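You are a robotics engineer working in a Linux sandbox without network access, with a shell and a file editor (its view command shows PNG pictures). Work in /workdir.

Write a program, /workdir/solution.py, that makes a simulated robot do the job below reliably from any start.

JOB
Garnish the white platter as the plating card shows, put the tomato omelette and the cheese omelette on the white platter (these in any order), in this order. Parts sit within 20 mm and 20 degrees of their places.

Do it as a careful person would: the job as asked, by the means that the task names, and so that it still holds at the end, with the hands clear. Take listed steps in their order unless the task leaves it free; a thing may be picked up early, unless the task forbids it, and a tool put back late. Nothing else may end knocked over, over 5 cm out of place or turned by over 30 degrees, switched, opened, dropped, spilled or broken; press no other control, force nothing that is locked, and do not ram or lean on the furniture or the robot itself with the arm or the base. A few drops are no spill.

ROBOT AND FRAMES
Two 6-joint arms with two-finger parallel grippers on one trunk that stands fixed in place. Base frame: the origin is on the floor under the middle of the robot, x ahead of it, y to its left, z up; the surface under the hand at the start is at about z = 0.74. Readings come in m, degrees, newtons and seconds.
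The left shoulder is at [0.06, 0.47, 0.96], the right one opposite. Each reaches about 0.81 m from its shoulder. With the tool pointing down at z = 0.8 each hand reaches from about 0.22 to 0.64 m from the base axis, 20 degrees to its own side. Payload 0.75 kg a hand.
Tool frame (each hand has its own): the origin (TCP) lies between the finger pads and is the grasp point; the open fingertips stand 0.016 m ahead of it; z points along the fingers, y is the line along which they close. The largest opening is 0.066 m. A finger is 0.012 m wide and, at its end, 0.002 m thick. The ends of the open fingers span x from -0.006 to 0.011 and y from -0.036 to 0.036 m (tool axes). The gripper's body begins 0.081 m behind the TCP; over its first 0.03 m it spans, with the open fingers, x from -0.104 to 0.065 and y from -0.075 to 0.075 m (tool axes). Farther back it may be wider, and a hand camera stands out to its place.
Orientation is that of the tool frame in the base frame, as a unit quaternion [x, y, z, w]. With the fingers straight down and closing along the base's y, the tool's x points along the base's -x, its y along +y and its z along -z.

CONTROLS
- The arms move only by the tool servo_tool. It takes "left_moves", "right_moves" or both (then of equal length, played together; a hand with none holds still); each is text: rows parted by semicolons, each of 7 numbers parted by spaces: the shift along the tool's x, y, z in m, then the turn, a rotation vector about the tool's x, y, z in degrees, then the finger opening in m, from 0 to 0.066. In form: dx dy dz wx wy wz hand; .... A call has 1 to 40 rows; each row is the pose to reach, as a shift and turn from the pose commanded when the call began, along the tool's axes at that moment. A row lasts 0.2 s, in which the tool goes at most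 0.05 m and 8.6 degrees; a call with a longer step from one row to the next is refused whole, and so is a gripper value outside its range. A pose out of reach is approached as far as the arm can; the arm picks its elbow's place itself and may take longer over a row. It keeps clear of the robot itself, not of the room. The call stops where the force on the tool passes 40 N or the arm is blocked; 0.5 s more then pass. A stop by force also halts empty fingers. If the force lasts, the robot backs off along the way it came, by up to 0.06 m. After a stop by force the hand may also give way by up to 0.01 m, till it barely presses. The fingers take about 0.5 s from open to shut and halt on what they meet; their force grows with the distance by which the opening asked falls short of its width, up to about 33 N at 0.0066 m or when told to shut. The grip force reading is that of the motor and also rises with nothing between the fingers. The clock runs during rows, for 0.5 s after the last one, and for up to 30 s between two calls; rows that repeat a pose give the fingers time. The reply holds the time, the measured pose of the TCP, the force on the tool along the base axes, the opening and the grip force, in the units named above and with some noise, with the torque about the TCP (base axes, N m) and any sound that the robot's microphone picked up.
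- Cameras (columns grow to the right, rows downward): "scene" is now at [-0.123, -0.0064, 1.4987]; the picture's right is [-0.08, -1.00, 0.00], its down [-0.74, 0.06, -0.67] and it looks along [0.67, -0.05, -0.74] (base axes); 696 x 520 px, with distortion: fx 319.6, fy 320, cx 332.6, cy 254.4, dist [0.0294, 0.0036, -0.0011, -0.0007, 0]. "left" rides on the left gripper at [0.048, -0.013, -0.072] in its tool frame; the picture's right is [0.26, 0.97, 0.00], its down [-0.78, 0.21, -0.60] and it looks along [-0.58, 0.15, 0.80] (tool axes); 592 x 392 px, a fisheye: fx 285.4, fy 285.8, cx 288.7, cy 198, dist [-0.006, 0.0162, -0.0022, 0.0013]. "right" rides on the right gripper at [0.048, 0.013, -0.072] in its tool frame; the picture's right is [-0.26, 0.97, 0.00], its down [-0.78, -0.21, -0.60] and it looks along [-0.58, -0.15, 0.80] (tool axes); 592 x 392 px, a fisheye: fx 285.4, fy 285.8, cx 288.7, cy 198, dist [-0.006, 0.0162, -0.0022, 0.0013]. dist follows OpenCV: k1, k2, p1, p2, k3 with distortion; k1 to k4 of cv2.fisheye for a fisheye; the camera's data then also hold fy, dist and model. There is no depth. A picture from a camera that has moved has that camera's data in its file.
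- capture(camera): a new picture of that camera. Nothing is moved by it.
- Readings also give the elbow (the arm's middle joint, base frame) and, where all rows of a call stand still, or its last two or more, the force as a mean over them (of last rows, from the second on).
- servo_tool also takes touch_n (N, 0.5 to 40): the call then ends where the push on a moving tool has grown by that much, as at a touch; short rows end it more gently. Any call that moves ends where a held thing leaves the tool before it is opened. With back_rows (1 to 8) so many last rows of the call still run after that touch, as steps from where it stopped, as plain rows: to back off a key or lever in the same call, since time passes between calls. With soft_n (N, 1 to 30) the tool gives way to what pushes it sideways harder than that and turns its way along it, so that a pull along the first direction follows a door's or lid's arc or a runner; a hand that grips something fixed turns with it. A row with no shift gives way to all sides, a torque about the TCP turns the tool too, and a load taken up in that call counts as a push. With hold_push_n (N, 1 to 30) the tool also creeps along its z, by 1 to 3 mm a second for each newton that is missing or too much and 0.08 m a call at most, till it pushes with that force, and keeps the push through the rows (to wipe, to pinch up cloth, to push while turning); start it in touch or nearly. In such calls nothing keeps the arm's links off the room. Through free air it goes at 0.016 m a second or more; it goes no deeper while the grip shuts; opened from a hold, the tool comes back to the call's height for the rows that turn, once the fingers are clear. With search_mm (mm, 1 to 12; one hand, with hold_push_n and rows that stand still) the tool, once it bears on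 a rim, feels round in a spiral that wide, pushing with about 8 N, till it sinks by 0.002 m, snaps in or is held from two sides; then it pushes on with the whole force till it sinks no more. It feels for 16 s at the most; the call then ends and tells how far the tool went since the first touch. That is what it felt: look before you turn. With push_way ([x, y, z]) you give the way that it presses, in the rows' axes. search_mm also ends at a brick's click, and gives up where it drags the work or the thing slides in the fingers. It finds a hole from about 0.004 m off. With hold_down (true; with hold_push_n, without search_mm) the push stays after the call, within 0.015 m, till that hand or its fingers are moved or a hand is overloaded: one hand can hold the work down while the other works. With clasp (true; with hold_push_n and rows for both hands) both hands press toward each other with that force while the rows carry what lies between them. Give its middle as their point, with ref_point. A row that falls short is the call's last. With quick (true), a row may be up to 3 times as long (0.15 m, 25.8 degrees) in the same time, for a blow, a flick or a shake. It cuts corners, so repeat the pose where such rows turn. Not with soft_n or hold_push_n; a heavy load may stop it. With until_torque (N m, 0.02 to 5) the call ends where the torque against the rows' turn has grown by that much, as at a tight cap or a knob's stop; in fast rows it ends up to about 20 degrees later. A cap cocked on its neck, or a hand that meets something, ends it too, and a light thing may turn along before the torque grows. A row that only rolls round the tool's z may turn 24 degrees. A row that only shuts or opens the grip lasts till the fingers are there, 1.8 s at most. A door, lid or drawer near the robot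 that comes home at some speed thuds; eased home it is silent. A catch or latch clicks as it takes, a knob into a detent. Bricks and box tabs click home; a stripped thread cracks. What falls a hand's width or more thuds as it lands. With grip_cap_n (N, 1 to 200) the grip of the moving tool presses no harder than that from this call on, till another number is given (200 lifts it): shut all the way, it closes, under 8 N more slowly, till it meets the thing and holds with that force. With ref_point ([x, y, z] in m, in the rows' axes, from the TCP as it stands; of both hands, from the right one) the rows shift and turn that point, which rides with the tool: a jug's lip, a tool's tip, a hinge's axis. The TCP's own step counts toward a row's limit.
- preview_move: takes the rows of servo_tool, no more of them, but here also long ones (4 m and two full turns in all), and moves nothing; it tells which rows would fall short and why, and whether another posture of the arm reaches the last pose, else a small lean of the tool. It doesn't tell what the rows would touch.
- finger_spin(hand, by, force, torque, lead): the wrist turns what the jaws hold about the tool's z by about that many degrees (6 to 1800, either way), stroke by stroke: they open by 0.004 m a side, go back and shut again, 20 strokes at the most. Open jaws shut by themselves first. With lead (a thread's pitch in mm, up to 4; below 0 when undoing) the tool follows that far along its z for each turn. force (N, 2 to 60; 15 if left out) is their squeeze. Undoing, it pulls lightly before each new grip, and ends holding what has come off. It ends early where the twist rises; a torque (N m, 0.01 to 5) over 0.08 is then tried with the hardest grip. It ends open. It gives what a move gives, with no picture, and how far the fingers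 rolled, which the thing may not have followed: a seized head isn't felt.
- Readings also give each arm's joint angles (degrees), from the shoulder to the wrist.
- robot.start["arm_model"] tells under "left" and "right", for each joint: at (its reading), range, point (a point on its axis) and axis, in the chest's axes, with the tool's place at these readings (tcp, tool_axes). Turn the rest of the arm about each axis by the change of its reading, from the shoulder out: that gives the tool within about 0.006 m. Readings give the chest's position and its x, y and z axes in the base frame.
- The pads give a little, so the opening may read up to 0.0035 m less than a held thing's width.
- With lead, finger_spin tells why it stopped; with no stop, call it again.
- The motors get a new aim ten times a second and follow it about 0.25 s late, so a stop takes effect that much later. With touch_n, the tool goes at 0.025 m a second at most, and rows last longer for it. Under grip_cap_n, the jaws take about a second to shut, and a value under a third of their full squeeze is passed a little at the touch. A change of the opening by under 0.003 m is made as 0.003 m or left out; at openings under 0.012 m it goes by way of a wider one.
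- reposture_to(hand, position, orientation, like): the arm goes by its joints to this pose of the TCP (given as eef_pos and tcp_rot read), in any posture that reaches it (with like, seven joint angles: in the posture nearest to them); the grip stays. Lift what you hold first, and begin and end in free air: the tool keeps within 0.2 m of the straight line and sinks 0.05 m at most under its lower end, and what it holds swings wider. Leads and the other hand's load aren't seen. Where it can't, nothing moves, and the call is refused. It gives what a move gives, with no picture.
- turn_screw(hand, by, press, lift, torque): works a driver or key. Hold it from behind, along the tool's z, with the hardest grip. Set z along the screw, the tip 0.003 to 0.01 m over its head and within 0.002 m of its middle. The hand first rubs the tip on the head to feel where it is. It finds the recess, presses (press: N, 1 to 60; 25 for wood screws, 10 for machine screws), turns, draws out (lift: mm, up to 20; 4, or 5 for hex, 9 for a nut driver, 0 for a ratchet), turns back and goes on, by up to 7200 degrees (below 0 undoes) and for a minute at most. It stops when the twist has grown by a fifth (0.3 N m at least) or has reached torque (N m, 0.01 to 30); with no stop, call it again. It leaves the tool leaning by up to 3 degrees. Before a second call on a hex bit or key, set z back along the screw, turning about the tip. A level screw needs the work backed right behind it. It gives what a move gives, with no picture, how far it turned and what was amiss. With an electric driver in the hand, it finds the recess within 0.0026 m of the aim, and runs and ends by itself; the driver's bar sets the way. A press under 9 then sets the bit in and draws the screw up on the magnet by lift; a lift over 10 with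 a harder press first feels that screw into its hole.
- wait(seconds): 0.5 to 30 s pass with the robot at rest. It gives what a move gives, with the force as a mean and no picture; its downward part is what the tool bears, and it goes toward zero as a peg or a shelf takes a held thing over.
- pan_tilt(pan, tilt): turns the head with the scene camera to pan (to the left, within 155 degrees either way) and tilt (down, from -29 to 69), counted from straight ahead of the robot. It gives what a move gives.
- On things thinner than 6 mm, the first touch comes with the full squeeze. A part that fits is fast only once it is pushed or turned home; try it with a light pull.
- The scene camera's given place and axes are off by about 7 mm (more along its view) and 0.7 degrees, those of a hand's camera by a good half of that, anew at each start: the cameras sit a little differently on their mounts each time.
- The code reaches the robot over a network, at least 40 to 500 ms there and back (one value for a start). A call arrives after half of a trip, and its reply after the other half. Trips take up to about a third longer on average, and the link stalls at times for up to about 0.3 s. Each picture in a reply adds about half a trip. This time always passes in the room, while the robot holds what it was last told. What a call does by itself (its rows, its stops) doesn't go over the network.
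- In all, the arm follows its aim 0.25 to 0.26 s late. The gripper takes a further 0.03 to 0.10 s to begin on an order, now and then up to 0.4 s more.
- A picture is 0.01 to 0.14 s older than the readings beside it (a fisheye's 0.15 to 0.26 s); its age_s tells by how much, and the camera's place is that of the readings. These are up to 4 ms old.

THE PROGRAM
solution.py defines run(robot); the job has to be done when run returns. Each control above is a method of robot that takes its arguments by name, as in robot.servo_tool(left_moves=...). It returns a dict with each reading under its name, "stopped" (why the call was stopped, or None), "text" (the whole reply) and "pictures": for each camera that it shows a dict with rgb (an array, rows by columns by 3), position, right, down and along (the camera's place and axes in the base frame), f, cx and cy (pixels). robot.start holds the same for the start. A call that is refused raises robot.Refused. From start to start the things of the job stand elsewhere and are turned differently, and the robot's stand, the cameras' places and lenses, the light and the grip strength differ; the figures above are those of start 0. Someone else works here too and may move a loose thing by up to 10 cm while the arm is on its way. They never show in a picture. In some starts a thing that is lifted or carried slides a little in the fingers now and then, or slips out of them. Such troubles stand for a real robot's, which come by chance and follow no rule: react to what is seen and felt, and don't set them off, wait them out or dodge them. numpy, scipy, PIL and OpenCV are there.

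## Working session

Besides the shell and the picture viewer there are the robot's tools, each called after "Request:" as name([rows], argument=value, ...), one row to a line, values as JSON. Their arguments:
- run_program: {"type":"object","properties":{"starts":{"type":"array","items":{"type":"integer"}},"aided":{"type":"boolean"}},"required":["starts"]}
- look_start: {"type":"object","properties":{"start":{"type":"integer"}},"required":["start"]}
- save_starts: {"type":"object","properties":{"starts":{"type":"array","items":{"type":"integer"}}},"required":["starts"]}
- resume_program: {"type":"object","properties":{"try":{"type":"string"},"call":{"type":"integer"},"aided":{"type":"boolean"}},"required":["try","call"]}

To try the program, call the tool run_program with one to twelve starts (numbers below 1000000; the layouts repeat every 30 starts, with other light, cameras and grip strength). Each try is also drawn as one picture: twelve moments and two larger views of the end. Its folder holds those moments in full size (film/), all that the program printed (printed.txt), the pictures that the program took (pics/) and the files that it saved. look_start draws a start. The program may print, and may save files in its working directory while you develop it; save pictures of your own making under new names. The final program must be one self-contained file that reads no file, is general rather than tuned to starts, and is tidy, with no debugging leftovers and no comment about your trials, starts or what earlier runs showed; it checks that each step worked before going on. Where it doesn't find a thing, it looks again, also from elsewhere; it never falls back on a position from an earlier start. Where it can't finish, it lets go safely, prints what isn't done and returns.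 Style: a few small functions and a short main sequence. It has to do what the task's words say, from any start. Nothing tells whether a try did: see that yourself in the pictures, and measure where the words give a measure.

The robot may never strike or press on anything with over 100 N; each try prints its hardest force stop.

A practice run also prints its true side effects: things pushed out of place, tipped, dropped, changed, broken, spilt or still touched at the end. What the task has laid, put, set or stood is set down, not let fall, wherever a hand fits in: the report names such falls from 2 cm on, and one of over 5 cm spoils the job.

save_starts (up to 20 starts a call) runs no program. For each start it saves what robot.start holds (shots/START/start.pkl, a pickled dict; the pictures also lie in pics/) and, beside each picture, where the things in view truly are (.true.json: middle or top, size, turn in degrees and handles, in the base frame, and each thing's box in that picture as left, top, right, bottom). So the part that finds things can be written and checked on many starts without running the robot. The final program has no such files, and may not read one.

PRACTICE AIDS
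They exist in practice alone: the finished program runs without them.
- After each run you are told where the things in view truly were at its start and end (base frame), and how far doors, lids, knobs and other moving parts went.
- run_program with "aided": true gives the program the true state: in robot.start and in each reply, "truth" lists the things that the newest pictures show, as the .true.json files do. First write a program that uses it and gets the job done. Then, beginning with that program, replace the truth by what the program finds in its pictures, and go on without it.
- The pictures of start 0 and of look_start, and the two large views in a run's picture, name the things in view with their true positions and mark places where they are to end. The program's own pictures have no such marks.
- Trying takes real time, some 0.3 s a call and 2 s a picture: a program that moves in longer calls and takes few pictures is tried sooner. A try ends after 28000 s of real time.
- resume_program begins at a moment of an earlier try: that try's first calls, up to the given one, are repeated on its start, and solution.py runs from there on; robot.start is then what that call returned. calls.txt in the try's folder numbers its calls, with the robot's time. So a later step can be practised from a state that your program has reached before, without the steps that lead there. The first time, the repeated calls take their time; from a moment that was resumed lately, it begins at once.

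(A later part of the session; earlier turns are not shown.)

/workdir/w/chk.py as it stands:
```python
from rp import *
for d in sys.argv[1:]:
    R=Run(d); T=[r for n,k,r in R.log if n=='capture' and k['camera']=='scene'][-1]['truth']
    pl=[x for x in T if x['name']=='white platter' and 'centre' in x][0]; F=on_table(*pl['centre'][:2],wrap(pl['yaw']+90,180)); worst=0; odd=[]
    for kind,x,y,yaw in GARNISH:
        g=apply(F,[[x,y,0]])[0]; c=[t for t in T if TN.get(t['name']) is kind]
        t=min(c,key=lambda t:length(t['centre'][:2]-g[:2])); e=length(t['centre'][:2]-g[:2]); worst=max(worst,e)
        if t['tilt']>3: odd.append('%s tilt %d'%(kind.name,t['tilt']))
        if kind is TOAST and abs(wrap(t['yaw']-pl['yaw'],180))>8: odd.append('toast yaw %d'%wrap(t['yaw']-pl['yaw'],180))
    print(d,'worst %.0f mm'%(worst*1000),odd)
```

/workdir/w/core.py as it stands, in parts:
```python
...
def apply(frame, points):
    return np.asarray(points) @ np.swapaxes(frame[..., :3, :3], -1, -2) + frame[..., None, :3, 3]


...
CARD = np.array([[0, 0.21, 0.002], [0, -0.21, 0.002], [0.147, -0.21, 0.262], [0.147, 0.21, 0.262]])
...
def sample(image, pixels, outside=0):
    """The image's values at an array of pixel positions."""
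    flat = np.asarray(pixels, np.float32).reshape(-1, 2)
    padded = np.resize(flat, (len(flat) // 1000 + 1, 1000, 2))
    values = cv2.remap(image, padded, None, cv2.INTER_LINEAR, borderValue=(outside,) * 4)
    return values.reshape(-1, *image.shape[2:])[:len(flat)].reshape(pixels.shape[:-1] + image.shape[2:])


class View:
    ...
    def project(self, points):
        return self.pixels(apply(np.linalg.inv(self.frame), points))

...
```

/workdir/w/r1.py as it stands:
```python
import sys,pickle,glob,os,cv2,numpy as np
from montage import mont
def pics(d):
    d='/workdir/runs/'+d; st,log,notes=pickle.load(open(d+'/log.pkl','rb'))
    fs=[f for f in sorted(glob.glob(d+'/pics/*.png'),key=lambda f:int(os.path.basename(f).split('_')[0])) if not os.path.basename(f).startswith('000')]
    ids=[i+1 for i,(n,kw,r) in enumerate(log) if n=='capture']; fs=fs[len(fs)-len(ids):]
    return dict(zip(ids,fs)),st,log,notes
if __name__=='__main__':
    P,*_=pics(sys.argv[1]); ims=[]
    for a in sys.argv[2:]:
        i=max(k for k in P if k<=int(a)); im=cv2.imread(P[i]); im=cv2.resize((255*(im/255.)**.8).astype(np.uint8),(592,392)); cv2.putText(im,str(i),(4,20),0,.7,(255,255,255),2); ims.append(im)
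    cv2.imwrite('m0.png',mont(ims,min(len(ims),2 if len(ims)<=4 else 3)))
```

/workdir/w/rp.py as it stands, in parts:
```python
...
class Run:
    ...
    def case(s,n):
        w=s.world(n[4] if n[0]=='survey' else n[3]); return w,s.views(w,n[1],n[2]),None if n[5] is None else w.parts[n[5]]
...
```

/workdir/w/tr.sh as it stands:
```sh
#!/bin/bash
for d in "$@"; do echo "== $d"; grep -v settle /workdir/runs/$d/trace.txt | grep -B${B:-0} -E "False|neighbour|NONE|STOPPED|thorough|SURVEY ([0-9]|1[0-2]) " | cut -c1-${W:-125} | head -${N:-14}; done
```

```bash
cd /workdir/w && python chk.py ../runs/033_*; ./tr.sh ../runs/033_* | cut -c1-200 | head -70; rm -rf src_v33; cp -r src src_v33; for s in 324 304; do echo == $s; grep -v "settle\|hover" ../runs/033_start$s/trace.txt | cut -c1-170; done
```

```text
../runs/033_start304 worst 6 mm []
../runs/033_start321 worst 4 mm []
../runs/033_start322 worst 3 mm []
../runs/033_start323 worst 4 mm []
../runs/033_start324 worst 5 mm ['toast yaw -13']
../runs/033_start325 worst 4 mm []
../runs/033_start326 worst 3 mm []
../runs/033_start327 worst 6 mm []
../runs/033_start328 worst 4 mm []
../runs/033_start329 worst 4 mm []
== ../runs/033_start304
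 252   STOPPED stopped in row 7 (right hand): the held thing left the tool; the commanded pose is now the measured one
 256   put False
 260 inspect relish pot False 1.18 [ 654 -463  753] t0 y-1
--
 458   plan thorough r c31.7 pick [321 -74 770] [141  56   0] o51 | place [156 -46  -2] o41 goal [389 -97 757] t0 y165
== ../runs/033_start321
  89   put False
== ../runs/033_start322
== ../runs/033_start323
== ../runs/033_start324
  97     neighbour omelette 0.30 [564 191 788] t0 y138
  97 inspect tomato slice False 0.82 [523  54 754] t0 y48
--
 333   put False
== ../runs/033_start325
== ../runs/033_start326
== ../runs/033_start327
== ../runs/033_start328
 301     neighbour parsley tuft 0.00 [ 599 -427  759] t0 y0
 301 inspect mushroom False 0.81 [ 507 -527  748] t0 y2
== ../runs/033_start329
== 324
  39 SURVEY 13 [ 0.5031 -0.0614  3.0999] rel1.03 par0.93 tom0.99 tom0.86 tom0.96 tom0.84 ome0.53 ome0.54 toa0.97 toa0.69 mus0.90 mus0.81 mus0.78 undone 13
  43 inspect tomato slice True 0.97 [ 618 -300  759] t0 y0
  43   plan r c4.1 pick [ 614 -305  774] [45 40  0] o63 | place [33 48  0] o53 goal [572  55 752] t0 y33
  58   pick True open 37.5 width 43.2
  67   put True
  71 inspect tomato slice True 0.88 [574  55 753] t0 y33
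  75 inspect tomato slice True 0.98 [ 526 -306  759] t0 y-6
  75   plan r c2.1 pick [ 524 -309  773] [54 32  0] o63 | place [48 32  0] o53 goal [522  53 752] t0 y48
  85   pick True open 35.3 width 43.2
  93   put True
  97     neighbour omelette 0.30 [564 191 788] t0 y138
  97 inspect tomato slice False 0.82 [523  54 754] t0 y48
 135 SURVEY 13 [ 0.5034 -0.0612  3.3276] rel1.01 par0.93 tom0.95 tom0.95 tom0.72 tom0.77 ome0.63 ome0.67 toa0.97 toa0.70 mus0.94 mus0.79 mus0.81 undone 11
 139 inspect tomato slice True 0.97 [ 472 -447  757] t0 y-1
 139   plan r c2.1 pick [ 473 -447  772] [28 16  0] o63 | place [48 24  0] o53 goal [472  50 752] t0 y48
 148   pick True open 35.7 width 43.2
 159   put True
 163 inspect tomato slice True 0.88 [474  53 753] t0 y48
 167 inspect tomato slice True 0.97 [ 400 -447  757] t0 y-1
 167   plan r c1.6 pick [ 400 -447  772] [43 16  0] o63 | place [48 16  0] o53 goal [422  47 752] t0 y48
 175   pick True open 35.3 width 43.2
 186   put True
 190 inspect tomato slice True 0.94 [423  49 752] t0 y52
 194 inspect toast triangle True 1.05 [ 623 -379  758] t0 y-9
 194   plan r c8.8 pick [ 627 -379  770] [-9  0  0] o58 | place [-57   0   0] o48 goal [495 -92 753] t0 y-56
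 208   pick True open 37.2 width 38.5
 219   put True
 223 inspect toast triangle True 1.01 [492 -94 753] t0 y-56
 223   plan r c7.1 pick [ 496 -103  766] [108  32   0] o59 | place [72 40  3] o49 goal [581 -17 753] t0 y-91
 237   pick True open 39.1 width 39.8
 246   put True
 250 inspect toast triangle True 0.97 [580 -20 754] t0 y-99
 254 inspect toast triangle True 0.99 [ 496 -532  745] t0 y-69
 254   plan r c5.3 pick [ 496 -530  759] [111   8   0] o58 | place [94 16 -8] o48 goal [586 -96 753] t0 y-86
 268   pick True open 37.8 width 38.5
 277   put True
 281 inspect toast triangle True 1.05 [587 -96 752] t0 y-87
 285 inspect relish pot True 1.17 [ 658 -512  752] t0 y1
 285   plan r c0.1 pick [ 660 -511  772] [31 16  0] o66 | place [18 16  0] o60 goal [ 580 -169  760] t0 y18
 300   pick True open 49.6 width 50.0
 308   put True
 312 inspect relish pot True 1.19 [ 581 -169  759] t0 y17
 318 inspect mushroom True 0.98 [ 426 -244  752] t134 y2
 318   plan r c17.4 pick [ 428 -238  760] [ 78 -40   2] o53 | place [93 52  0] o43 goal [491 -22 756] t0 y93
 330   pick True open 21.7 width 33.6
 333   put False
 339 inspect mushroom True 1.00 [ 424 -245  752] t142 y-14
 339   plan r c18.1 pick [ 426 -238  759] [ 75 -38   0] o53 | place [93 50  0] o43 goal [495 -92 756] t0 y93
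 354   pick True open 31.3 width 33.6
 365   put True
 371 inspect mushroom True 0.62 [495 -71 761] t89 y168
 371   plan r c4.5 pick [494 -73 772] [79 42  0] o53 | place [123 -40   0] o43 goal [ 526 -177  756] t0 y123
 384   pick True open 30.4 width 33.6
 391   put True
 397 inspect mushroom True 0.99 [ 540 -192  755] t179 y179
 397   plan r c36.0 pick [ 533 -187  769] [-30  52   0] o40 | place [-87 -50   0] o43 goal [495 -92 756] t0 y-86
 404   pick True open 30.7 width 33.6
 418   put True
 424 inspect mushroom True 0.92 [ 498 -120  755] t0 y-90
 424   plan r c1.8 pick [ 500 -120  766] [29  8  0] o53 | place [33  8  0] o43 goal [ 526 -177  756] t0 y33
 435   pick True open 31.6 width 33.6
 443   put True
 481 SURVEY 13 [ 0.5071 -0.0592  4.1946] rel0.74 par0.92 tom0.80 tom0.75 tom0.76 tom0.65 ome0.73 ome0.76 toa0.85 toa0.77 mus0.82 mus0.91 mus0.82 undone 5
 487 inspect mushroom True 0.95 [ 408 -338  762] t0 y4
 487   plan r c0.9 pick [ 412 -337  771] [19  0  0] o53 | place [34  0  0] o43 goal [ 484 -178  756] t0 y34
 497   pick True open 30.4 width 33.6
 507   put True
 513 inspect mushroom True 0.90 [ 485 -177  755] t0 y33
 519 inspect mushroom True 0.84 [ 422 -532  747] t0 y1
 519   plan r c1.9 pick [ 425 -530  758] [32  0  0] o53 | place [34  0  0] o43 goal [ 437 -182  756] t0 y34
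 532   pick True open 31.9 width 33.6
 542   put True
 548 inspect mushroom True 0.89 [ 438 -180  756] t0 y30
 552 inspect parsley tuft True 0.92 [ 741 -458  750] t0 y0
 552   plan r c1.2 pick [ 738 -458  762] [-1 32  0] o51 | place [19 32  0] o41 goal [422 -65 757] t0 y19
 566   pick True open 33.2 width 31.0
 575   put True
 579 inspect parsley tuft True 0.92 [422 -65 755] t0 y19
 619 SURVEY 13 [ 0.5057 -0.0592  4.1462] rel0.94 par0.81 tom0.80 tom0.73 tom0.69 tom0.57 ome0.74 ome0.58 toa0.77 toa0.81 mus0.79 mus0.77 mus0.73 undone 2
 624 inspect omelette True 0.78 [559 192 788] t0 y144
 624   plan l c5.0 pick [556 194 807] [-36  24   0] o57 | place [-51  40   0] o58 goal [500 -92 759] t0 y129
 644   pick True open 23.9 width 48.9
 655   put True
 659 inspect omelette True 0.72 [500 -91 758] t0 y130
 663 inspect omelette True 0.74 [559 296 788] t0 y36
 663   plan l c2.7 pick [556 293 807] [37 24  0] o57 | place [-51  24   0] o58 goal [500 -13 759] t0 y-50
 678   pick True open 22.9 width 48.9
 683   put True
 687 inspect omelette True 0.73 [501 -14 758] t0 y-51
 725 SURVEY 13 [ 0.5057 -0.0609  4.1746] rel0.81 par0.84 tom0.79 tom0.75 tom0.82 tom0.74 ome0.64 ome0.68 toa0.87 toa0.85 mus0.80 mus0.82 mus0.79 undone 0
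== 304
  39 SURVEY 13 [ 0.4003 -0.0679  0.6619] rel0.85 par0.93 tom0.94 tom0.99 tom0.95 tom0.97 ome0.66 ome0.67 toa0.95 toa0.93 mus0.93 mus0.95 mus0.82 undone 13
  43 inspect tomato slice True 0.99 [ 452 -347  759] t0 y1
  43   plan r c1.2 pick [ 451 -348  774] [62 24  0] o63 | place [46 24  0] o53 goal [474  46 752] t0 y45
  56   pick True open 35.0 width 43.2
  67   put True
  71 inspect tomato slice True 0.80 [475  48 752] t0 y45
  75 inspect tomato slice True 0.89 [ 333 -359  761] t0 y2
  75   plan r c1.1 pick [ 331 -358  775] [-27  24   0] o63 | place [31 24  0] o53 goal [424  45 752] t0 y30
  86   pick True open 35.8 width 43.2
  96   put True
 100 inspect tomato slice True 0.74 [427  48 752] t0 y29
 104 inspect tomato slice True 0.94 [ 481 -531  747] t0 y0
 104   plan r c0.6 pick [ 481 -531  761] [30 16  0] o63 | place [46 16  0] o53 goal [374  45 752] t0 y45
 112   pick True open 35.8 width 43.2
 117   put True
 121 inspect tomato slice True 0.82 [375  45 752] t0 y48
 125 inspect tomato slice True 0.89 [ 388 -543  747] t0 y2
 125   plan r c0.8 pick [ 389 -542  762] [18  8  0] o63 | place [31  8  0] o53 goal [324  44 752] t0 y30
 137   pick True open 38.8 width 43.2
 148   put True
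 152 inspect tomato slice True 0.91 [323  43 753] t0 y31
 156 inspect toast triangle True 1.03 [ 571 -136  759] t90 y85
 156   plan r c22.4 pick [ 571 -136  773] [85 16  0] o34 | place [49 11 47] o24 goal [391 -98 753] t0 y60
 167   pick True open 13.3 width 14.0
 178   put True
 182 inspect toast triangle True 0.83 [ 406 -105  753] t0 y56
 182   plan r c3.2 pick [ 409 -101  764] [57 -8  0] o58 | place [-89 -16   0] o48 goal [480 -27 753] t0 y-89
 194   pick True open 37.8 width 38.5
 202   put True
 206 inspect toast triangle True 0.95 [480 -29 752] t0 y-88
 210 inspect toast triangle True 0.92 [ 518 -290  760] t0 y-80
 210   plan r c2.4 pick [ 518 -288  773] [99  8  0] o58 | place [91  0  0] o48 goal [ 481 -107  753] t0 y-89
 221   pick True open 37.8 width 38.5
 228   put True
 232 inspect toast triangle True 0.95 [ 481 -108  752] t0 y-89
 236 inspect relish pot True 1.18 [ 654 -463  753] t0 y-1
 236   plan r c0.0 pick [ 657 -462  773] [14  8  0] o66 | place [31  8  0] o60 goal [ 472 -179  760] t0 y30
 252   pick True open 49.0 width 50.0
 252   STOPPED stopped in row 7 (right hand): the held thing left the tool; the commanded pose is now the measured one
 256   put False
 260 inspect relish pot False 1.18 [ 654 -463  753] t0 y-1
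 298 SURVEY 13 [ 0.3988 -0.0673  0.9843] rel0.92 par0.75 tom0.83 tom0.79 tom0.77 tom0.71 ome0.74 ome0.69 toa0.81 toa0.83 mus0.95 mus0.87 mus0.82 undone 7
 302 inspect relish pot True 0.95 [ 639 -407  760] t19 y-8
 302   plan r c0.4 pick [ 647 -407  779] [7 4 2] o66 | place [31 24  0] o60 goal [ 471 -178  760] t0 y30
 316   pick True open 49.4 width 50.0
 325   put True
 329 inspect relish pot True 1.08 [ 470 -178  759] t0 y34
 335 inspect mushroom True 0.91 [ 379 -287  763] t0 y0
 335   plan r c0.9 pick [ 382 -285  772] [30  0  0] o53 | place [31  0  0] o43 goal [ 416 -184  756] t0 y30
 346   pick True open 31.1 width 33.6
 357   put True
 363 inspect mushroom True 0.81 [ 416 -183  756] t0 y34
 369 inspect mushroom True 0.82 [ 600 -223  748] t0 y-1
 369   plan r c1.9 pick [ 601 -221  759] [59  8  0] o53 | place [31  8  0] o43 goal [ 369 -185  756] t0 y30
 377   pick True open 31.4 width 33.6
 387   put True
 393 inspect mushroom True 0.84 [ 366 -187  756] t0 y27
 399 inspect mushroom True 0.93 [ 532 -419  763] t0 y-2
 399   plan r c0.9 pick [ 535 -418  772] [28  0  0] o53 | place [31  0  0] o43 goal [ 322 -186  756] t0 y30
 413   pick True open 31.4 width 33.6
 422   put True
 428 inspect mushroom True 0.89 [ 321 -185  756] t12 y29
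 432 inspect parsley tuft True 0.86 [ 676 -383  752] t0 y-1
 432   plan r c0.3 pick [ 677 -383  762] [14 16  0] o51 | place [16 16  0] o41 goal [313 -69 757] t0 y15
 444   pick True open 32.8 width 31.0
 452   put True
 456 inspect parsley tuft True 0.92 [315 -69 760] t0 y16
 458   plan thorough r c31.7 pick [321 -74 770] [141  56   0] o51 | place [156 -46  -2] o41 goal [389 -97 757] t0 y165
 458   plan r c31.7 pick [321 -74 770] [141  56   0] o51 | place [156 -46  -2] o41 goal [389 -97 757] t0 y165
 470   pick True open 32.8 width 31.0
 484   put True
 488 inspect parsley tuft True 0.93 [357 -85 756] t0 y165
 488   plan r c0.3 pick [359 -84 766] [31  8  0] o51 | place [16  8  0] o41 goal [313 -69 757] t0 y15
 501   pick True open 33.4 width 31.0
 509   put True
 513 inspect parsley tuft True 0.93 [316 -70 756] t0 y16
 553 SURVEY 13 [ 0.3989 -0.065   1.0557] rel0.79 par0.86 tom0.81 tom0.73 tom0.66 tom0.63 ome0.78 ome0.74 toa0.81 toa0.87 mus0.81 mus0.80 mus0.75 undone 2
 558 inspect omelette True 0.80 [452 202 787] t0 y145
 558   plan l c3.2 pick [450 203 806] [-34  16   0] o57 | place [-54  24   0] o58 goal [391 -97 759] t0 y126
 575   pick True open 24.5 width 48.9
 586   put True
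 591 inspect omelette True 0.74 [385 -98 758] t0 y127
 596 inspect omelette True 0.76 [446 306 788] t0 y39
 596   plan l c2.1 pick [445 305 807] [39 16  0] o57 | place [-54  16   0] o58 goal [396 -19 759] t0 y-53
 612   pick True open 19.6 width 48.9
 623   put True
 627 inspect omelette True 0.59 [395 -20 758] t0 y-55
 665 SURVEY 13 [ 0.4006 -0.0671  0.9356] rel0.83 par0.86 tom0.89 tom0.82 tom0.81 tom0.81 ome0.60 ome0.58 toa0.89 toa0.75 mus0.83 mus0.78 mus0.78 undone 0
```

```bash
cd /workdir/w && ./build.sh && wc -l ../solution.py && awk 'length>125' ../solution.py | wc -l && grep -n "open(\|pickle\|truth\|print(\|import " ../solution.py; python -m pyflakes ../solution.py 2>&1 | head; cat src/a_geometry.py src/b_things.py src/c_*.py
```

```text
1199 ../solution.py
0
7:from collections import Counter
8:from dataclasses import dataclass
9:from itertools import product
11:import cv2
12:import numpy as np
13:from scipy.spatial.transform import Rotation
1196:        print("Stopped:", trouble)
1199:    print("Not in place: " + ", ".join(missing) if missing else "The platter is ready.")
python3.13: No module named pyflakes
"""Garnish the white platter as the plating card shows, then put both omelettes in its middle.

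A survey with the head and hand cameras calibrates the arms and finds all parts by their outlines. Each part
is then inspected closely, moved with a planned, gentle grip, and checked; any surprise leads to a new survey.
Poses are 4x4 matrices in the base frame; lengths are in metres and angles in degrees.
"""
from collections import Counter
from dataclasses import dataclass
from itertools import product

import cv2
import numpy as np
from scipy.spatial.transform import Rotation

TABLE = 0.74
OPEN = 0.066


class Trouble(Exception):
    """A step that cannot be finished."""


# ---------------------------------------------------------------- geometry

def pose(position=(0, 0, 0), rotation=np.eye(3)):
    position, rotation = np.asarray(position, float), np.asarray(rotation, float)
    result = np.zeros(np.broadcast_shapes(position.shape[:-1], rotation.shape[:-2]) + (4, 4))
    result[..., :3, :3], result[..., :3, 3], result[..., 3, 3] = rotation, position, 1
    return result


def turn(yaw=0, lean=0, roll=0):
    """Turn about z; then lean so that a downward finger points ahead; then roll about x."""
    angles = np.stack(np.broadcast_arrays(yaw, -np.asarray(lean), roll), -1)
    return pose(rotation=Rotation.from_euler("ZYX", angles, degrees=True).as_matrix())


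def angles_of(frame):
    return Rotation.from_matrix(frame[..., :3, :3]).as_euler("ZYX", degrees=True) * [1, -1, 1]


def nudge(values):
    """The pose given by a shift and a rotation vector."""
    return pose(values[:3], cv2.Rodrigues(np.radians(values[3:6]))[0])


def apply(frame, points):
    return np.asarray(points) @ np.swapaxes(frame[..., :3, :3], -1, -2) + frame[..., None, :3, 3]


def lifted(frame, height):
    return pose((0, 0, height)) @ frame


def length(vectors):
    return np.linalg.norm(vectors, axis=-1)


def unit(vectors):
    return vectors / (length(vectors)[..., None] + 1e-12)


def angle_between(first, second):
    return np.degrees(np.arccos(np.clip((unit(first) * unit(second)).sum(-1), -1, 1)))


def wrap(angle, period=360):
    return (angle + period / 2) % period - period / 2


def ring(radius, z, count=24):
    angle = np.linspace(0, 2 * np.pi, count, endpoint=False)
    return np.c_[radius * np.cos(angle), radius * np.sin(angle), np.full(count, z)]


def rounded(size_x, size_y, radius, z):
    arc = ring(radius, z, 32)
    return np.concatenate([arc[np.arange(8 * k, 8 * k + 9) % 32] + [x * (size_x / 2 - radius), y * (size_y / 2 - radius), 0]
                           for k, (x, y) in enumerate([(1, 1), (-1, 1), (-1, -1), (1, -1)])])


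def block(xs, ys, zs):
    return np.array(list(product(xs, ys, zs)), float)


def along(loop, count):
    """Evenly spaced points on a closed polygon."""
    loop = np.vstack([loop, loop[:1]])
    way = np.r_[0, np.cumsum(length(np.diff(loop, axis=0)))]
    steps = (np.arange(count) + 0.5) * way[-1] / count
    return np.stack([np.interp(steps, way, column) for column in loop.T], 1)


def lathe(*profile):
    return np.vstack([ring(radius / 1000, z / 1000) for radius, z in profile])


# ---------------------------------------------------------------- shapes

PLATTER = rounded(0.251, 0.331, 0.045, 0.0165)
BOARD = np.vstack([rounded(0.32, 0.21, 0.012, z) for z in (0.001, 0.012)])
CARD = np.array([[0, 0.21, 0.002], [0, -0.21, 0.002], [0.147, -0.21, 0.262], [0.147, 0.21, 0.262]])
PLATE = np.vstack([rounded(0.124, 0.205, 0.007, z) for z in (0.047, 0.0495)] + [block([0.075], (-0.096, 0.096), [0.047])])
SPATULA = [rounded(0.05, 0.08, 0.01, 0.009), block((-0.003, 0.003), (-0.12, -0.04), [0.01]),
           rounded(0.02, 0.095, 0.008, 0.013) - [0, 0.163, 0]]

# Cross sections of a finger, with y counted outward from the fingertip's inner face.
FINGER = np.vstack([block((-0.0012, 0.0088), (0, 0.0011), [0.016]), block((-0.0187, 0.0192), (0.0046, 0.0228), [-0.035]),
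                    block((-0.026, 0.026), (0.006, 0.036), [-0.050]), block((-0.026, 0.026), (0.006, 0.036), [-0.075])])
DOWN = pose(rotation=np.diag([-1, 1, -1]))


@dataclass(eq=False)
class Kind:
    """A kind of part: convex, centred on its origin, and gripped along its y axis."""
    name: str
    shape: np.ndarray
    colour: tuple  # log brightness, redness and yellowness, less those of the table
    faces: tuple = ()  # rims of its flat top and bottom
    round: bool = True
    yaws: tuple = tuple(range(0, 360, 15))  # how it may lie, counted from the card's picture
    slack: float = 0.0004  # how uneven its outline is
    contrast: np.ndarray = None  # what tells a ragged outline from the edges within it

    def outline(self, eye):
        """The silhouette, then those stretches of the faces' rims that are seen within it."""
        outer = along(silhouette(self.shape, eye), 48)
        facing = [face for face in self.faces if (eye[2] - face[0, 2]) * np.sign(face[0, 2]) > 0.02]
        rims = [along(silhouette(face, eye), 48) for face in facing]
        rims = [rim[length(unit(rim - eye)[:, None] - unit(outer - eye)).min(1) * length(eye) > 0.0027] for rim in rims]
        return [outer] + [rim for rim in rims if len(rim) > 3]


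TRIANGLE = np.array([[35, 15.5, 0], [33, 19.5, 0], [-33, 19.5, 0], [-35, 15.5, 0], [-3, -19, 0], [3, -19, 0]]) / 1000
SLICES = (TRIANGLE + [0, 0, 0.007], TRIANGLE - [0, 0, 0.007])
BUN = lathe((8, 13), (17, 8), (26, 2), (20, -7), (10, -13))

TOMATO = Kind("tomato slice", lathe((21, 6.5), (21.6, 2), (21.5, -3), (18, -6.5)), (-0.25, 0.56, -0.04), (lathe((21, 6.5)),))
TOAST = Kind("toast triangle", np.vstack(SLICES), (-0.05, 0.07, 0.13), SLICES, round=False, yaws=(-10, -5, 0, 5, 10))
POT = Kind("relish pot", lathe((25, 13), (23, -13.5)), (-0.35, 0.5, 0), (lathe((25, 13)), lathe((21.8, 13))))
MUSHROOM = Kind("mushroom", lathe((4, 9.5), (9, 8), (14, 5), (16.3, 1), (16.8, -3), (16.5, -6.5), (14, -9.5)),
                (-0.3, 0.1, -0.01), (lathe((14, -9.5)),), slack=0.0007)
PARSLEY = Kind("parsley tuft", lathe((7, 11), (12.5, 6), (15.5, 0), (12.5, -6), (7, -11)), (-1, -0.57, 0.6),
               slack=0.002, contrast=np.array([-0.3, -0.3, 0.3]))
# How far the lobes of an upright parsley tuft stand out, every 10 degrees counterclockwise.
LOBES = (-3, -2, 8, 8, 3, -14, -15, -2, 7, 12, 6, 6, -5, -11, 2, 1, 7, -6,
         -10, -3, 2, 16, 6, 2, -8, -8, 3, 6, -2, -8, -8, 7, 7, 4, 1, -6)
OMELETTE = Kind("omelette", BUN * ([2, 0.94, 1] - [0, 0.15, 0] * (BUN[:, :1] / 0.026) ** 2), (-0.1, 0.15, 0.12),
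                round=False, yaws=(-30, -15, 0, 15, 150, 165, 180, 195), slack=0.0027, contrast=np.array([0.12, 0.6, 0.8]))

# The plating card, step by step: x ahead, y to the left and yaw, from the platter's middle.
GARNISH = ([(TOMATO, x, 0.113, 0) for x in (0.075, 0.025, -0.025, -0.075)]
           + [(TOAST, 0.0805, y, -90) for y in (0.04, -0.04)]
           + [(POT, 0.0705, -0.112, 0)]
           + [(MUSHROOM, x, -0.117, 0) for x in (0.0155, -0.0315, -0.0785)]
           + [(PARSLEY, -0.0855, 0, 0)])
PLATING = GARNISH + [(OMELETTE, -0.008, -0.032, -40), (OMELETTE, -0.002, 0.046, -40)]


@dataclass(eq=False)
class Part:
    kind: Kind
    frame: np.ndarray
    score: float = 0.0

    @property
    def centre(self):
        return self.frame[:3, 3]

    @property
    def standing(self):
        return self.kind is TOAST and abs(self.frame[2, 2]) < 0.4


# ---------------------------------------------------------------- pictures

def camera_pose(picture):
    axes = np.column_stack([picture["right"], picture["down"], picture["along"]])
    return pose(picture["position"], Rotation.from_matrix(axes).as_matrix())


def sample(image, pixels, outside=0):
    """The image's values at an array of pixel positions."""
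    flat = np.asarray(pixels, np.float32).reshape(-1, 2)
    padded = np.resize(flat, (len(flat) // 1000 + 1, 1000, 2))
    values = cv2.remap(image, padded, None, cv2.INTER_LINEAR, borderValue=(outside,) * 4)
    return values.reshape(-1, *image.shape[2:])[:len(flat)].reshape(pixels.shape[:-1] + image.shape[2:])


class View:
    """A picture as log brightness, redness and yellowness, with the pose of its camera."""

    def __init__(self, picture, hand=None):
        self.lens, self.hand, self.given = picture, hand, camera_pose(picture)
        self.frame, self.opening = self.given, hand and hand.opening
        red, green, blue = cv2.split(np.log(cv2.GaussianBlur(picture["rgb"].astype(np.float32), (0, 0), 0.8) + 10))
        self.colour = cv2.merge([(red + green + blue) / 3, red - green, green - blue])
        self.clear = np.ones(red.shape, np.float32)
        if hand:
            self.follow_hand()

    def follow_hand(self):
        """Place the camera by what is known of its arm, and mask the fingers."""
        self.frame = self.hand.true_camera(self.given)
        self.clear[:] = 0
        cv2.circle(self.clear, (int(self.lens["cx"]), int(self.lens["cy"])), 285, 1, -1)
        for side in (-1, 1):
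            finger = (FINGER + [0, self.opening / 2, 0]) * [1, side, 1]
            edges = np.linspace(finger[:, None], finger[None], 6).reshape(-1, 3)
            pixels = self.pixels(apply(np.linalg.inv(self.hand.mount @ nudge(self.hand.errors[:6])), edges))
            cv2.fillConvexPoly(self.clear, cv2.convexHull(pixels.astype(np.int32)), 0)
        self.clear = cv2.erode(self.clear, np.ones((7, 7)))

    def pixels(self, points):
        """Project points given in the camera's frame."""
        lens, k = self.lens, self.lens["dist"]
        x, y, z = np.moveaxis(points, -1, 0)
        if lens["model"] == "fisheye":
            radius = np.hypot(x, y) + 1e-12
            angle = np.minimum(np.arctan2(radius, z), 1.4)
            scale = angle * np.polyval([*k[::-1], 1], angle ** 2) / radius
            x, y = x * scale, y * scale
        else:
            x, y = x / np.maximum(z, 1e-3), y / np.maximum(z, 1e-3)
            square = x * x + y * y
            scale = np.polyval([k[4], k[1], k[0], 1], square) + 2 * k[2] * y + 2 * k[3] * x
            x, y = x * scale + k[3] * square, y * scale + k[2] * square
        return np.stack([x * lens["f"] + lens["cx"], y * lens["fy"] + lens["cy"]], -1)

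    def project(self, points):
        return self.pixels(apply(np.linalg.inv(self.frame), points))

    def magnification(self, point):
        return self.lens["f"] / length(self.frame[:3, 3] - point)

    def outline(self, kind, frame):
        seen = np.linalg.inv(self.frame) @ frame
        return [self.pixels(apply(seen, loop)) for loop in kind.outline(np.linalg.inv(seen)[:3, 3])]

    def look_up(self, pixels):
        """The colours at these pixels, and whether each is in clear view."""
        return sample(self.colour, pixels), sample(self.clear, pixels) > 0.99


def silhouette(shape, eye):
    """The corners of a convex shape's outline, clockwise as seen from the eye."""
    rays = shape - eye
    ahead = unit(unit(rays).mean(0))
    across = unit(np.cross(ahead, [0.6, 0.8, 0]))
    flat = rays @ np.c_[across, np.cross(ahead, across)] / np.maximum(rays @ ahead, 1e-3)[:, None]
    return shape[cv2.convexHull(flat.astype(np.float32), returnPoints=False)[:, 0]]


def outward(pixels):
    tangent = unit(np.roll(pixels, -1, -2) - np.roll(pixels, 1, -2))
    return np.stack([tangent[..., 1], -tangent[..., 0]], -1)


def find_edges(view, pixels, normals, reach, contrast=None):
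    """A near and clear edge across each outline point, and how far it can be trusted.

    With a contrast (colour weights), only an outward drop of that colour counts."""
    steps = np.arange(-reach - 1.5, reach + 1.6, 0.5)
    colours, clear = view.look_up(pixels[:, None] + steps[:, None] * normals[:, None])
    drop = colours[:, :-4] - colours[:, 4:]
    strength = (length(drop * [1, 2, 2]) if contrast is None else drop @ contrast).clip(0) * (clear[:, :-4] & clear[:, 4:])
    before, peak, after, steps = strength[:, :-2], strength[:, 1:-1], strength[:, 2:], steps[3:-3]
    peak = peak * (before > 0) * (after > 0) * (peak >= np.maximum(before, after))
    best = np.arange(len(peak)), (peak / (peak + 0.2) * (1 - 0.5 * (steps / reach) ** 2)).argmax(1)
    fine = np.clip((after - before) / (2 * (2 * peak - before - after) + 1e-6), -1, 1)[best]
    return pixels + (steps[best[1]] + fine / 2)[:, None] * normals, np.clip(peak[best] / 0.1 - 0.3, 0, 1)


def align(sights, values, spread, reaches, mean=None):
    """Adjust values until outlines lie on the edges in the pictures.

    sights(values) lists (view, pose of a thing in that camera's frame, outline, contrast), where
    outline(eye) gives closed loops of points; spread tells how far values may stray from their mean."""
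    mean = values if mean is None else mean
    for reach in reaches:
        matches = []
        for view, frame, outline, contrast in sights(values):
            loops = outline(np.linalg.inv(frame)[:3, 3])
            points, normals = np.vstack(loops), np.vstack([outward(view.pixels(apply(frame, loop))) for loop in loops])
            matches.append((points, normals, *find_edges(view, view.pixels(apply(frame, points)), normals, reach, contrast)))

        def misfit(trial):
            return np.concatenate([((view.pixels(apply(frame, points)) - edges) * normals).sum(1)
                                   for (view, frame, *_), (points, normals, edges, _) in zip(sights(trial), matches)])

        now, trust = misfit(values), np.concatenate([match[3] for match in matches])
        slopes = np.stack([(misfit(values + 1e-3 * step) - now) / 1e-3 for step in np.diag(spread)], 1)
        step = np.zeros(len(values))
        for width in np.geomspace(reach, reach / 5, 6):
            weighted = slopes.T * trust / (1 + ((now + slopes @ step) / width) ** 2) ** 2 / (reach / 2) ** 2
            step = -np.linalg.solve(weighted @ slopes + np.eye(len(values)), weighted @ now + (values - mean) / spread)
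        values = values + step * spread
    return values
```

```bash
cd /workdir/w && cat src/e_*.py; sed -n 85,200p src/f_world.py; sed -n 1,140p src/g_find.py
```

```text
# ---------------------------------------------------------------- the table's large things

WHITE, GREEN, GREY, RED = np.array([[1, -0.33, -0.67], [0, -1, 0.3], [-0.4, -0.7, 0], [0, 1, 0]])
LANDMARKS = {"platter": (PLATTER, WHITE), "board": (BOARD, GREEN), "card": (CARD, WHITE), "iron": (PLATE, GREY)}
CORNER, EXTENT = np.array([0.15, -0.70]), np.array([0.80, 1.25])


def table_grid(cell, z):
    """Points on a level plane over the work area; rows run along x."""
    rows, columns = np.indices(np.round(EXTENT / cell).astype(int))
    return np.dstack([CORNER[0] + rows * cell, CORNER[1] + columns * cell, np.full(rows.shape, z)])


def paint(image, points, cell, value, corner=CORNER):
    """Fill the convex hull of points, seen from above."""
    pixels = np.round((points[:, 1::-1] - corner[::-1]) / cell * 16).astype(np.int32)
    return cv2.fillConvexPoly(image, cv2.convexHull(pixels), value, shift=4)


def on_table(x, y, yaw):
    return pose((x, y, TABLE)) @ turn(yaw)


def stencil(outline, cell):
    """Weights that average the inside of an outline and take off the average of a band a little way outside it."""
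    inside, larger = (paint(np.zeros((129, 129)), shape, cell, 1, np.full(2, -64 * cell))
                      for shape in (outline, outline + 0.05 * (outline - outline.mean(0))))
    band = cv2.dilate(larger, np.ones((9, 9))) - larger
    return inside / inside.sum() - band / band.sum()


def find_pattern(view, patches, yaws, low=(0.25, -0.55), cell=0.004):
    """Where flat outlines each have the most of their colour inside and the least around: x, y and yaw."""
    scores = []
    for outline, contrast in patches:
        grid = table_grid(cell, TABLE + outline[:, 2].max())
        image = view.look_up(view.project(grid))[0] @ contrast
        image = np.maximum(image, np.median(image))
        scores.append([cv2.filter2D(image.astype(np.float32), -1, stencil(apply(turn(yaw), outline), cell)) for yaw in yaws])
    allowed = (grid[..., :2] > low) & (grid[..., :2] < np.minimum(np.add(low, (0.5, 0.9)), (0.9, 0.36)))
    score = np.maximum(scores, 0).prod(0) ** (1 / len(patches)) * allowed.all(-1)
    if score.max() < 0.08:
        raise Trouble("the platter, the board, the card or the iron is not to be seen")
    turned, row, column = np.unravel_index(score.argmax(), score.shape)
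    return [*grid[row, column, :2], yaws[turned]]


def find_landmarks(view):
    platter = find_pattern(view, [(PLATTER, WHITE)], range(-45, 46, 3))
    board = find_pattern(view, [(BOARD, GREEN)], range(-90, 90, 3))
    card_shadow = np.vstack([CARD[:2], block([0.3], (-0.305, 0.305), [0.002])])  # what the leaning card hides of the table
    card = find_pattern(view, [(card_shadow, WHITE)], range(-20, 21, 2), (platter[0] + 0.125, -0.55))
    handle = block((-0.15, -0.07), (-0.09, 0.09), [0.05])
    iron = find_pattern(view, [(PLATE, GREY), (handle, RED)], range(-20, 21, 4), (0.25, 0))
    return np.array([platter, board, card, iron])


def landmark_sights(view, camera, places):
    inverse = np.linalg.inv(camera)
    return [(view, inverse @ on_table(*place), lambda eye, shape=shape: [along(silhouette(shape, eye), 120)], contrast)
            for place, (shape, contrast) in zip(places, LANDMARKS.values())]

def park(hand):
    rest = pose((0.29, hand.shoulder[1] * 0.93, 1.0)) @ DOWN
    if length(hand.tool[:3, 3] - rest[:3, 3]) > 0.04:
        hand.move(lifted(hand.tool, max(0.89 - hand.tool[2, 3], 0)), rest)


def make_way(world, hand):
    for other in world.hands:
        if other is not hand:
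            park(other)


def travel(hand, relief, target, load=None, gap=0.025):
    """Go to a pose: up as far as the way needs, across, and down."""
    points = np.vstack([*hand_points(max(hand.grip, hand.opening)), *([] if load is None else [load])])
    start = hand.true_tool(hand.aim)
    middle = hand.path(start, target, 0.05)
    middle = middle[len(middle) // 2]
    routes = []
    for index, detour in enumerate([None, (-0.08, 0, 0), (-0.16, 0, 0), (0, -0.06 * np.sign(middle[1, 3]), 0)]):
        stops = [start, pose(detour) @ middle, target] if detour else [start, target]
        way = np.array([start] + [step for a, b in zip(stops, stops[1:]) for step in hand.path(a, b, 0.02)])
        level = (way[:, 2, 3] + relief.overlap(apply(way, points))[:, -1]).max() + gap
        stops = [lifted(stop, max(min(level, CEILING) - stop[2, 3], 0)) for stop in stops]
        routes.append((level + index / 100 + (not hand.reaches(np.array(stops[1:])).all()), index, stops))
    stops = min(routes)[2]
    stops = stops[int(stops[0][2, 3] - start[2, 3] < 0.002):] + [target] * int(stops[-1][2, 3] - target[2, 3] > 0.001)
    return hand.move(*stops, pace=0.045 if load is None else 0.03)


def viewpoint(hand, relief, point, distance, yaw, lean):
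    """The free pose nearest to the wanted yaw and lean that has the point in clear view; None if there is none."""
    options = block(np.arange(-120, 121, 10), np.arange(-20, 51, 5), (0, 0.04, 0.1))
    ahead = distance + options[:, 2]
    sight = np.c_[-0.25 * (ahead - 0.06), 0 * ahead, ahead]
    poses = pose(point) @ turn(yaw + options[:, 0], options[:, 1]) @ DOWN @ pose(-sight)
    free = relief.overlap(apply(poses, np.vstack(hand_points(OPEN))))[:, -1] < -0.015
    cost = np.where(free & hand.reaches(poses), abs(options - [0, lean, 0]) @ [0.5, 1, 800], np.inf)
    return poses[cost.argmin()] if np.isfinite(cost.min()) else None


def look_at(hand, world, point, distance, yaw, lean):
    relief, hand.grip = Relief(world), OPEN
    make_way(world, hand)
    target = viewpoint(hand, relief, point, distance, yaw, lean)
    if target is not None:
        travel(hand, relief, target)
    return hand.look()


def finger_sights(view, camera):
    """The edges of the open fingers, which show how a camera sits on its hand."""
    corners = FINGER[[4, 0, 2]].tolist() + [FINGER[3] + 0.7 * (FINGER[7] - FINGER[3])]
    edge = np.vstack([np.linspace(a, b, count + 2)[1:-1] for a, b, count in zip(corners, corners[1:], (40, 12, 30))])
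    edge = edge + [0, OPEN / 2, 0]
    return [(view, np.linalg.inv(camera), lambda eye: [edge, (edge * [1, -1, 1])[::-1]], np.array([-0.3, 0, 0]))]


def platter_fits(world, views):
    """Whether the platter's rim lies on edges in the views, if enough of it shows."""
    rim, hits = apply(world.platter, along(PLATTER[::-1], 120)), []
    for view in views:
        pixels, slack = view.project(rim), 1 + 0.002 * view.magnification(rim).max()
        edges, trust = find_edges(view, pixels, outward(pixels), round(1 + 1.5 * slack), WHITE)
        hits.extend((trust * (length(edges - pixels) < slack))[view.look_up(pixels)[1]])
    return len(hits) < 40 or np.mean(hits) > 0.55


def calibrate(world, overview, views):
    """Fit the arms' errors, the scene camera and the landmarks to the outlines in all views."""
    hands = world.hands
    spread = np.r_[[0.006] * 3, [0.6] * 3, [0.03, 0.03, 5] * 4, ARM_SPREAD, ARM_SPREAD]
    mean = np.r_[np.zeros(6), world.places.ravel(), 0 * ARM_SPREAD, 0 * ARM_SPREAD]

    def sights(values):
        places, errors = values[6:18].reshape(4, 3), dict(zip(hands, values[18:].reshape(2, -1)))
        found = landmark_sights(overview, overview.given @ nudge(values[:6]), places)
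        for view in views:
            found += landmark_sights(view, view.hand.true_camera(view.given, errors[view.hand]), places)
        for hand in hands:
            found += finger_sights(hand.fingers, hand.mount @ nudge(errors[hand][:6]))
        return found

    start = np.r_[mean[:18], hands[0].errors, hands[1].errors]
    values = align(sights, start, spread, (40, 30, 20, 14, 10, 6, 4, 3), mean)
    overview.frame, world.places = overview.given @ nudge(values[:6]), values[6:18].reshape(4, 3)
    hands[0].errors, hands[1].errors = values[18:].reshape(2, -1)
    for view in views:
        view.follow_hand()
    if not all(platter_fits(world, [view]) for view in [overview, *views]):
        hands[0].errors, hands[1].errors = 0 * ARM_SPREAD, 0 * ARM_SPREAD
        raise Trouble("the platter's rim does not fit the pictures")


# ---------------------------------------------------------------- finding the parts

def edge_field(image, floor):
    """Edge directions as complex numbers with doubled angles, of size near 1 where the step is above floor."""
    slope = (cv2.Sobel(image, -1, 1, 0) + 1j * cv2.Sobel(image, -1, 0, 1)) / 8
    field = (np.atleast_3d(slope) ** 2).sum(-1)
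    return field / (abs(field) + floor ** 2)


class Chart:
    """Several views blended into one picture from straight above, in colours relative to the table's."""

    def __init__(self, world, views):
        self.grid, ground = table_grid(CELL, TABLE), Relief(world, bare=True).heights
        self.grid[..., 2] = cv2.GaussianBlur(np.minimum(ground, TABLE + 0.04), (0, 0), 3) + 0.011
        wood = (ground == TABLE) & (abs(self.grid[..., :2] - [world.board[0, 3] + 0.07, -0.1]) < [0.25, 0.5]).all(-1)
        total, weights = 0, 1e-9
        for view in views:
            colour, clear = view.look_up(view.project(self.grid))
            rays = view.frame[:3, 3] - self.grid
            weight = cv2.blur(cv2.erode(clear * 1.0, np.ones((7, 7))), (7, 7)) * unit(rays)[..., 2] ** 8 / length(rays) ** 3
            if view is views[0]:
                colour = first = colour - np.median(colour[wood], 0)
            cast = np.median((colour - first)[(weight > weight.max() / 5) & (ground < 0.8)], 0)
            total += weight[..., None] * (colour - cast)
            weights += weight
        self.colour, self.ground = total / weights[..., None], ground
        self.edges = edge_field(self.colour * [1, 2, 2], 0.04)

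    def likeness(self, colour):
        return np.exp(-length((self.colour - colour) / [0.5, 0.16, 0.14]) ** 2 / (1 + abs(colour[1]) + abs(colour[2])) ** 2)

    def match(self, pieces, colour, yaws):
        """For each cell, how well a footprint fits there by its edges and its first piece's colour, and at which yaw."""
        size, likeness = int(length(np.vstack(pieces)).max() / CELL) + 4, self.likeness(colour)
        best, best_yaw = np.zeros((2, *likeness.shape))
        blank, corner = np.zeros((2 * size + 1,) * 2), np.full(2, -size * CELL)
        for yaw in yaws:
            masks = [paint(blank.copy(), apply(turn(yaw), piece), CELL, 1, corner) for piece in pieces]
            rim = edge_field(cv2.GaussianBlur(np.max(masks, 0), (0, 0), 1), 0.15)
            edges = cv2.filter2D(self.edges.real, -1, rim.real) + cv2.filter2D(self.edges.imag, -1, rim.imag)
            score = edges / abs(rim).sum() * cv2.filter2D(likeness, -1, masks[0] / masks[0].sum()).clip(0) ** 0.5
            best, best_yaw = np.maximum(best, score), np.where(score > best, yaw, best_yaw)
        return best * (self.ground < TABLE + 0.058), best_yaw

    def candidates(self, kind, taken, count):
        """The likeliest places for a kind of part, away from the points that are taken."""
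        score, yaw = self.match([kind.shape], kind.colour, [0] if kind.round else range(0, 360, 10))
        if kind is OMELETTE:
            score *= 2 * cv2.blur(abs(self.edges), (11, 11))
        else:
            score *= self.ground < TABLE + 0.03
        if kind is POT:
            blue = self.likeness((-0.6, -0.1, -0.35))
            score *= cv2.filter2D(blue, -1, np.pad(np.zeros((15, 15)), 6, constant_values=0.01))
        found = []
        for _ in range(count):
            for point in taken + [frame[:3, 3] for frame, _ in found]:
                score[length(self.grid[..., :2] - point[:2]) < 0.03] = 0
            cell = np.unravel_index(score.argmax(), score.shape)
            found.append((pose(self.grid[cell]) @ turn(yaw[cell]), score[cell]))
        return found


def outline_score(kind, frame, views):
    """The share of a part's visible outline that lies on edges in the views; its faces' rims add to that."""
    outer, inner = [], []
    for view in views:
        slack = 0.6 + kind.slack * view.magnification(frame[:3, 3])
        for index, pixels in enumerate(view.outline(kind, frame)):
            edges, trust = find_edges(view, pixels, outward(pixels), round(1 + 1.5 * slack), kind.contrast)
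            hits = trust * np.exp(-(length(edges - pixels) / slack) ** 2 / 2)
            (inner if index else outer).extend(hits[view.look_up(pixels)[1]] - 0.3 * bool(index))
    return (sum(outer) + sum(inner) / 2) / max(len(outer), 30)


def crispness(part, views):
    """How abruptly the shading changes across the rims within a part's outline: 0.2 or more at a real rim."""
    peaks = []
    for view in views:
        for pixels in view.outline(part.kind, part.frame)[1:]:
            profiles = view.look_up(pixels[:, None] + np.arange(-4.5, 5)[:, None] * outward(pixels)[:, None])[0]
            slopes = length(cv2.blur(np.diff(profiles, axis=1), (1, 3)) * [1, 2, 2])
            peaks.extend((slopes[:, 2:-2] - np.maximum(slopes[:, :-4], slopes[:, 4:])).max(1))
    return 10 * np.clip(peaks or [0], -0.03, 0.03).mean()


def upside_down(parsley, view):
    """Whether the parsley's lobes are mirrored in a view from straight above."""
    spokes = parsley.centre + np.arange(0.008, 0.022, 0.0002)[:, None, None] * ring(1, 0, 144)
    green = view.look_up(view.project(spokes))[0] @ PARSLEY.contrast
    radii = (green > (np.median(green[:10]) + np.median(green[-5:])) / 2).sum(0)
    seen, known = (unit(np.fft.rfft(lobes)[3:18]) for lobes in (radii, LOBES))
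    upright, mirrored = (np.fft.fft(np.r_[0, 0, 0, seen * each], 360).real.max() for each in (known.conj(), known))
    return mirrored > max(upright, 0.8)


def browning(toast, view):
    """How the toast's redness grows along its x axis: above zero if its z axis points to its upper face."""
    face = 7 * np.sign((view.frame[:3, 3] - toast.centre) @ toast.frame[:3, 2])
    wings = block(np.r_[-20:-9:2, 10:21:2], range(2, 12, 2), [face]) / 1000
    return view.look_up(view.project(apply(toast.frame, wings)))[0][:, 1] @ wings[:, 0]


def fit_part(kind, frame, views, spread, reaches):
    """Shift and turn a part, by about spread, until its outline lies on the edges in the views."""
    def placed(values):
        return pose(frame[:3, 3]) @ nudge(values) @ pose(rotation=frame[:3, :3])

    def sights(values):
        there = placed(values)
        return [(view, inverse @ there, kind.outline, kind.contrast) for view, inverse in zip(views, inverses)]

    inverses = [np.linalg.inv(view.frame) for view in views]
    frame = placed(align(sights, np.zeros(6), np.array(spread), reaches))
    return Part(kind, frame, outline_score(kind, frame, views))


def best_views(views, point, count=4):
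    around = point + ring(0.02, 0, 8)
    worth = [view.look_up(view.project(around))[1].mean() ** 2 / length(view.frame[:3, 3] - point) for view in views]
    return [views[index] for index in np.argsort(worth)[::-1][:count] if worth[index] > 0]


def sweep(kind, frames, views, rise):
    """The frames, each shifted to where its outline best follows the edges in the views, best first."""
    steps = np.arange(-0.018, 0.019, 0.003)
    shifts, centre = block(steps, steps, np.arange(-0.002, rise + 0.003, 0.002)), frames[0][:3, 3]
    scores = np.zeros((len(frames), len(shifts)))
    for view in views:
        field = edge_field(view.colour * [1, 2, 2], 0.03) * view.clear
        field = cv2.GaussianBlur(np.dstack([field.real, field.imag]), (0, 0), 0.0013 * view.magnification(centre))
        offsets = view.project(centre + shifts) - view.project(centre[None])
        for score, frame in zip(scores, frames):
            loops = view.outline(kind, frame)
            across = (np.vstack([outward(loop) for loop in loops])[::2] @ [1, 1j]) ** 2
            score += sample(field, np.vstack(loops)[::2] + offsets[:, None]).reshape(len(shifts), -1) @ across.view(float)
    return [pose(shifts[scores[index].argmax()]) @ frames[index] for index in np.argsort(-scores.max(1))]
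```

```bash
cd /workdir/w && cat chk.py | head -40; cat > t11.py <<'E'
from rp import *
import glob
ims=[]
for d in sorted(glob.glob('../runs/03[023]_*'),key=lambda d:int(d.split('start')[1])%30)[:30]:
    R=Run(d); n=[n for n in R.notes if n[0]=='survey'][-1]; w,vs,_=R.case(n); v=vs[0]
    c=apply(w.card,CARD); u,t=np.meshgrid(np.linspace(0,1,250),np.linspace(1,0,178))
    P=c[0]+u[...,None]*(c[1]-c[0])+t[...,None]*(c[3]-c[0])
    im=sample(v.lens['rgb'],v.project(P))[...,::-1].copy(); cv2.putText(im,d.split('start')[1],(2,170),0,.45,(0,0,255),1); ims.append(im)
while len(ims)%6: ims.append(0*ims[0])
cv2.imwrite('cards.png',np.vstack([np.hstack(ims[i:i+6]) for i in range(0,len(ims),6)])); print(len(ims))
E
python t11.py
```

```text
from rp import *
for d in sys.argv[1:]:
    R=Run(d); T=[r for n,k,r in R.log if n=='capture' and k['camera']=='scene'][-1]['truth']
    pl=[x for x in T if x['name']=='white platter' and 'centre' in x][0]; F=on_table(*pl['centre'][:2],wrap(pl['yaw']+90,180)); worst=0; odd=[]
    for kind,x,y,yaw in GARNISH:
        g=apply(F,[[x,y,0]])[0]; c=[t for t in T if TN.get(t['name']) is kind]
        t=min(c,key=lambda t:length(t['centre'][:2]-g[:2])); e=length(t['centre'][:2]-g[:2]); worst=max(worst,e)
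        if t['tilt']>3: odd.append('%s tilt %d'%(kind.name,t['tilt']))
        if kind is TOAST and abs(wrap(t['yaw']-pl['yaw'],180))>8: odd.append('toast yaw %d'%wrap(t['yaw']-pl['yaw'],180))
    print(d,'worst %.0f mm'%(worst*1000),odd)
30
```

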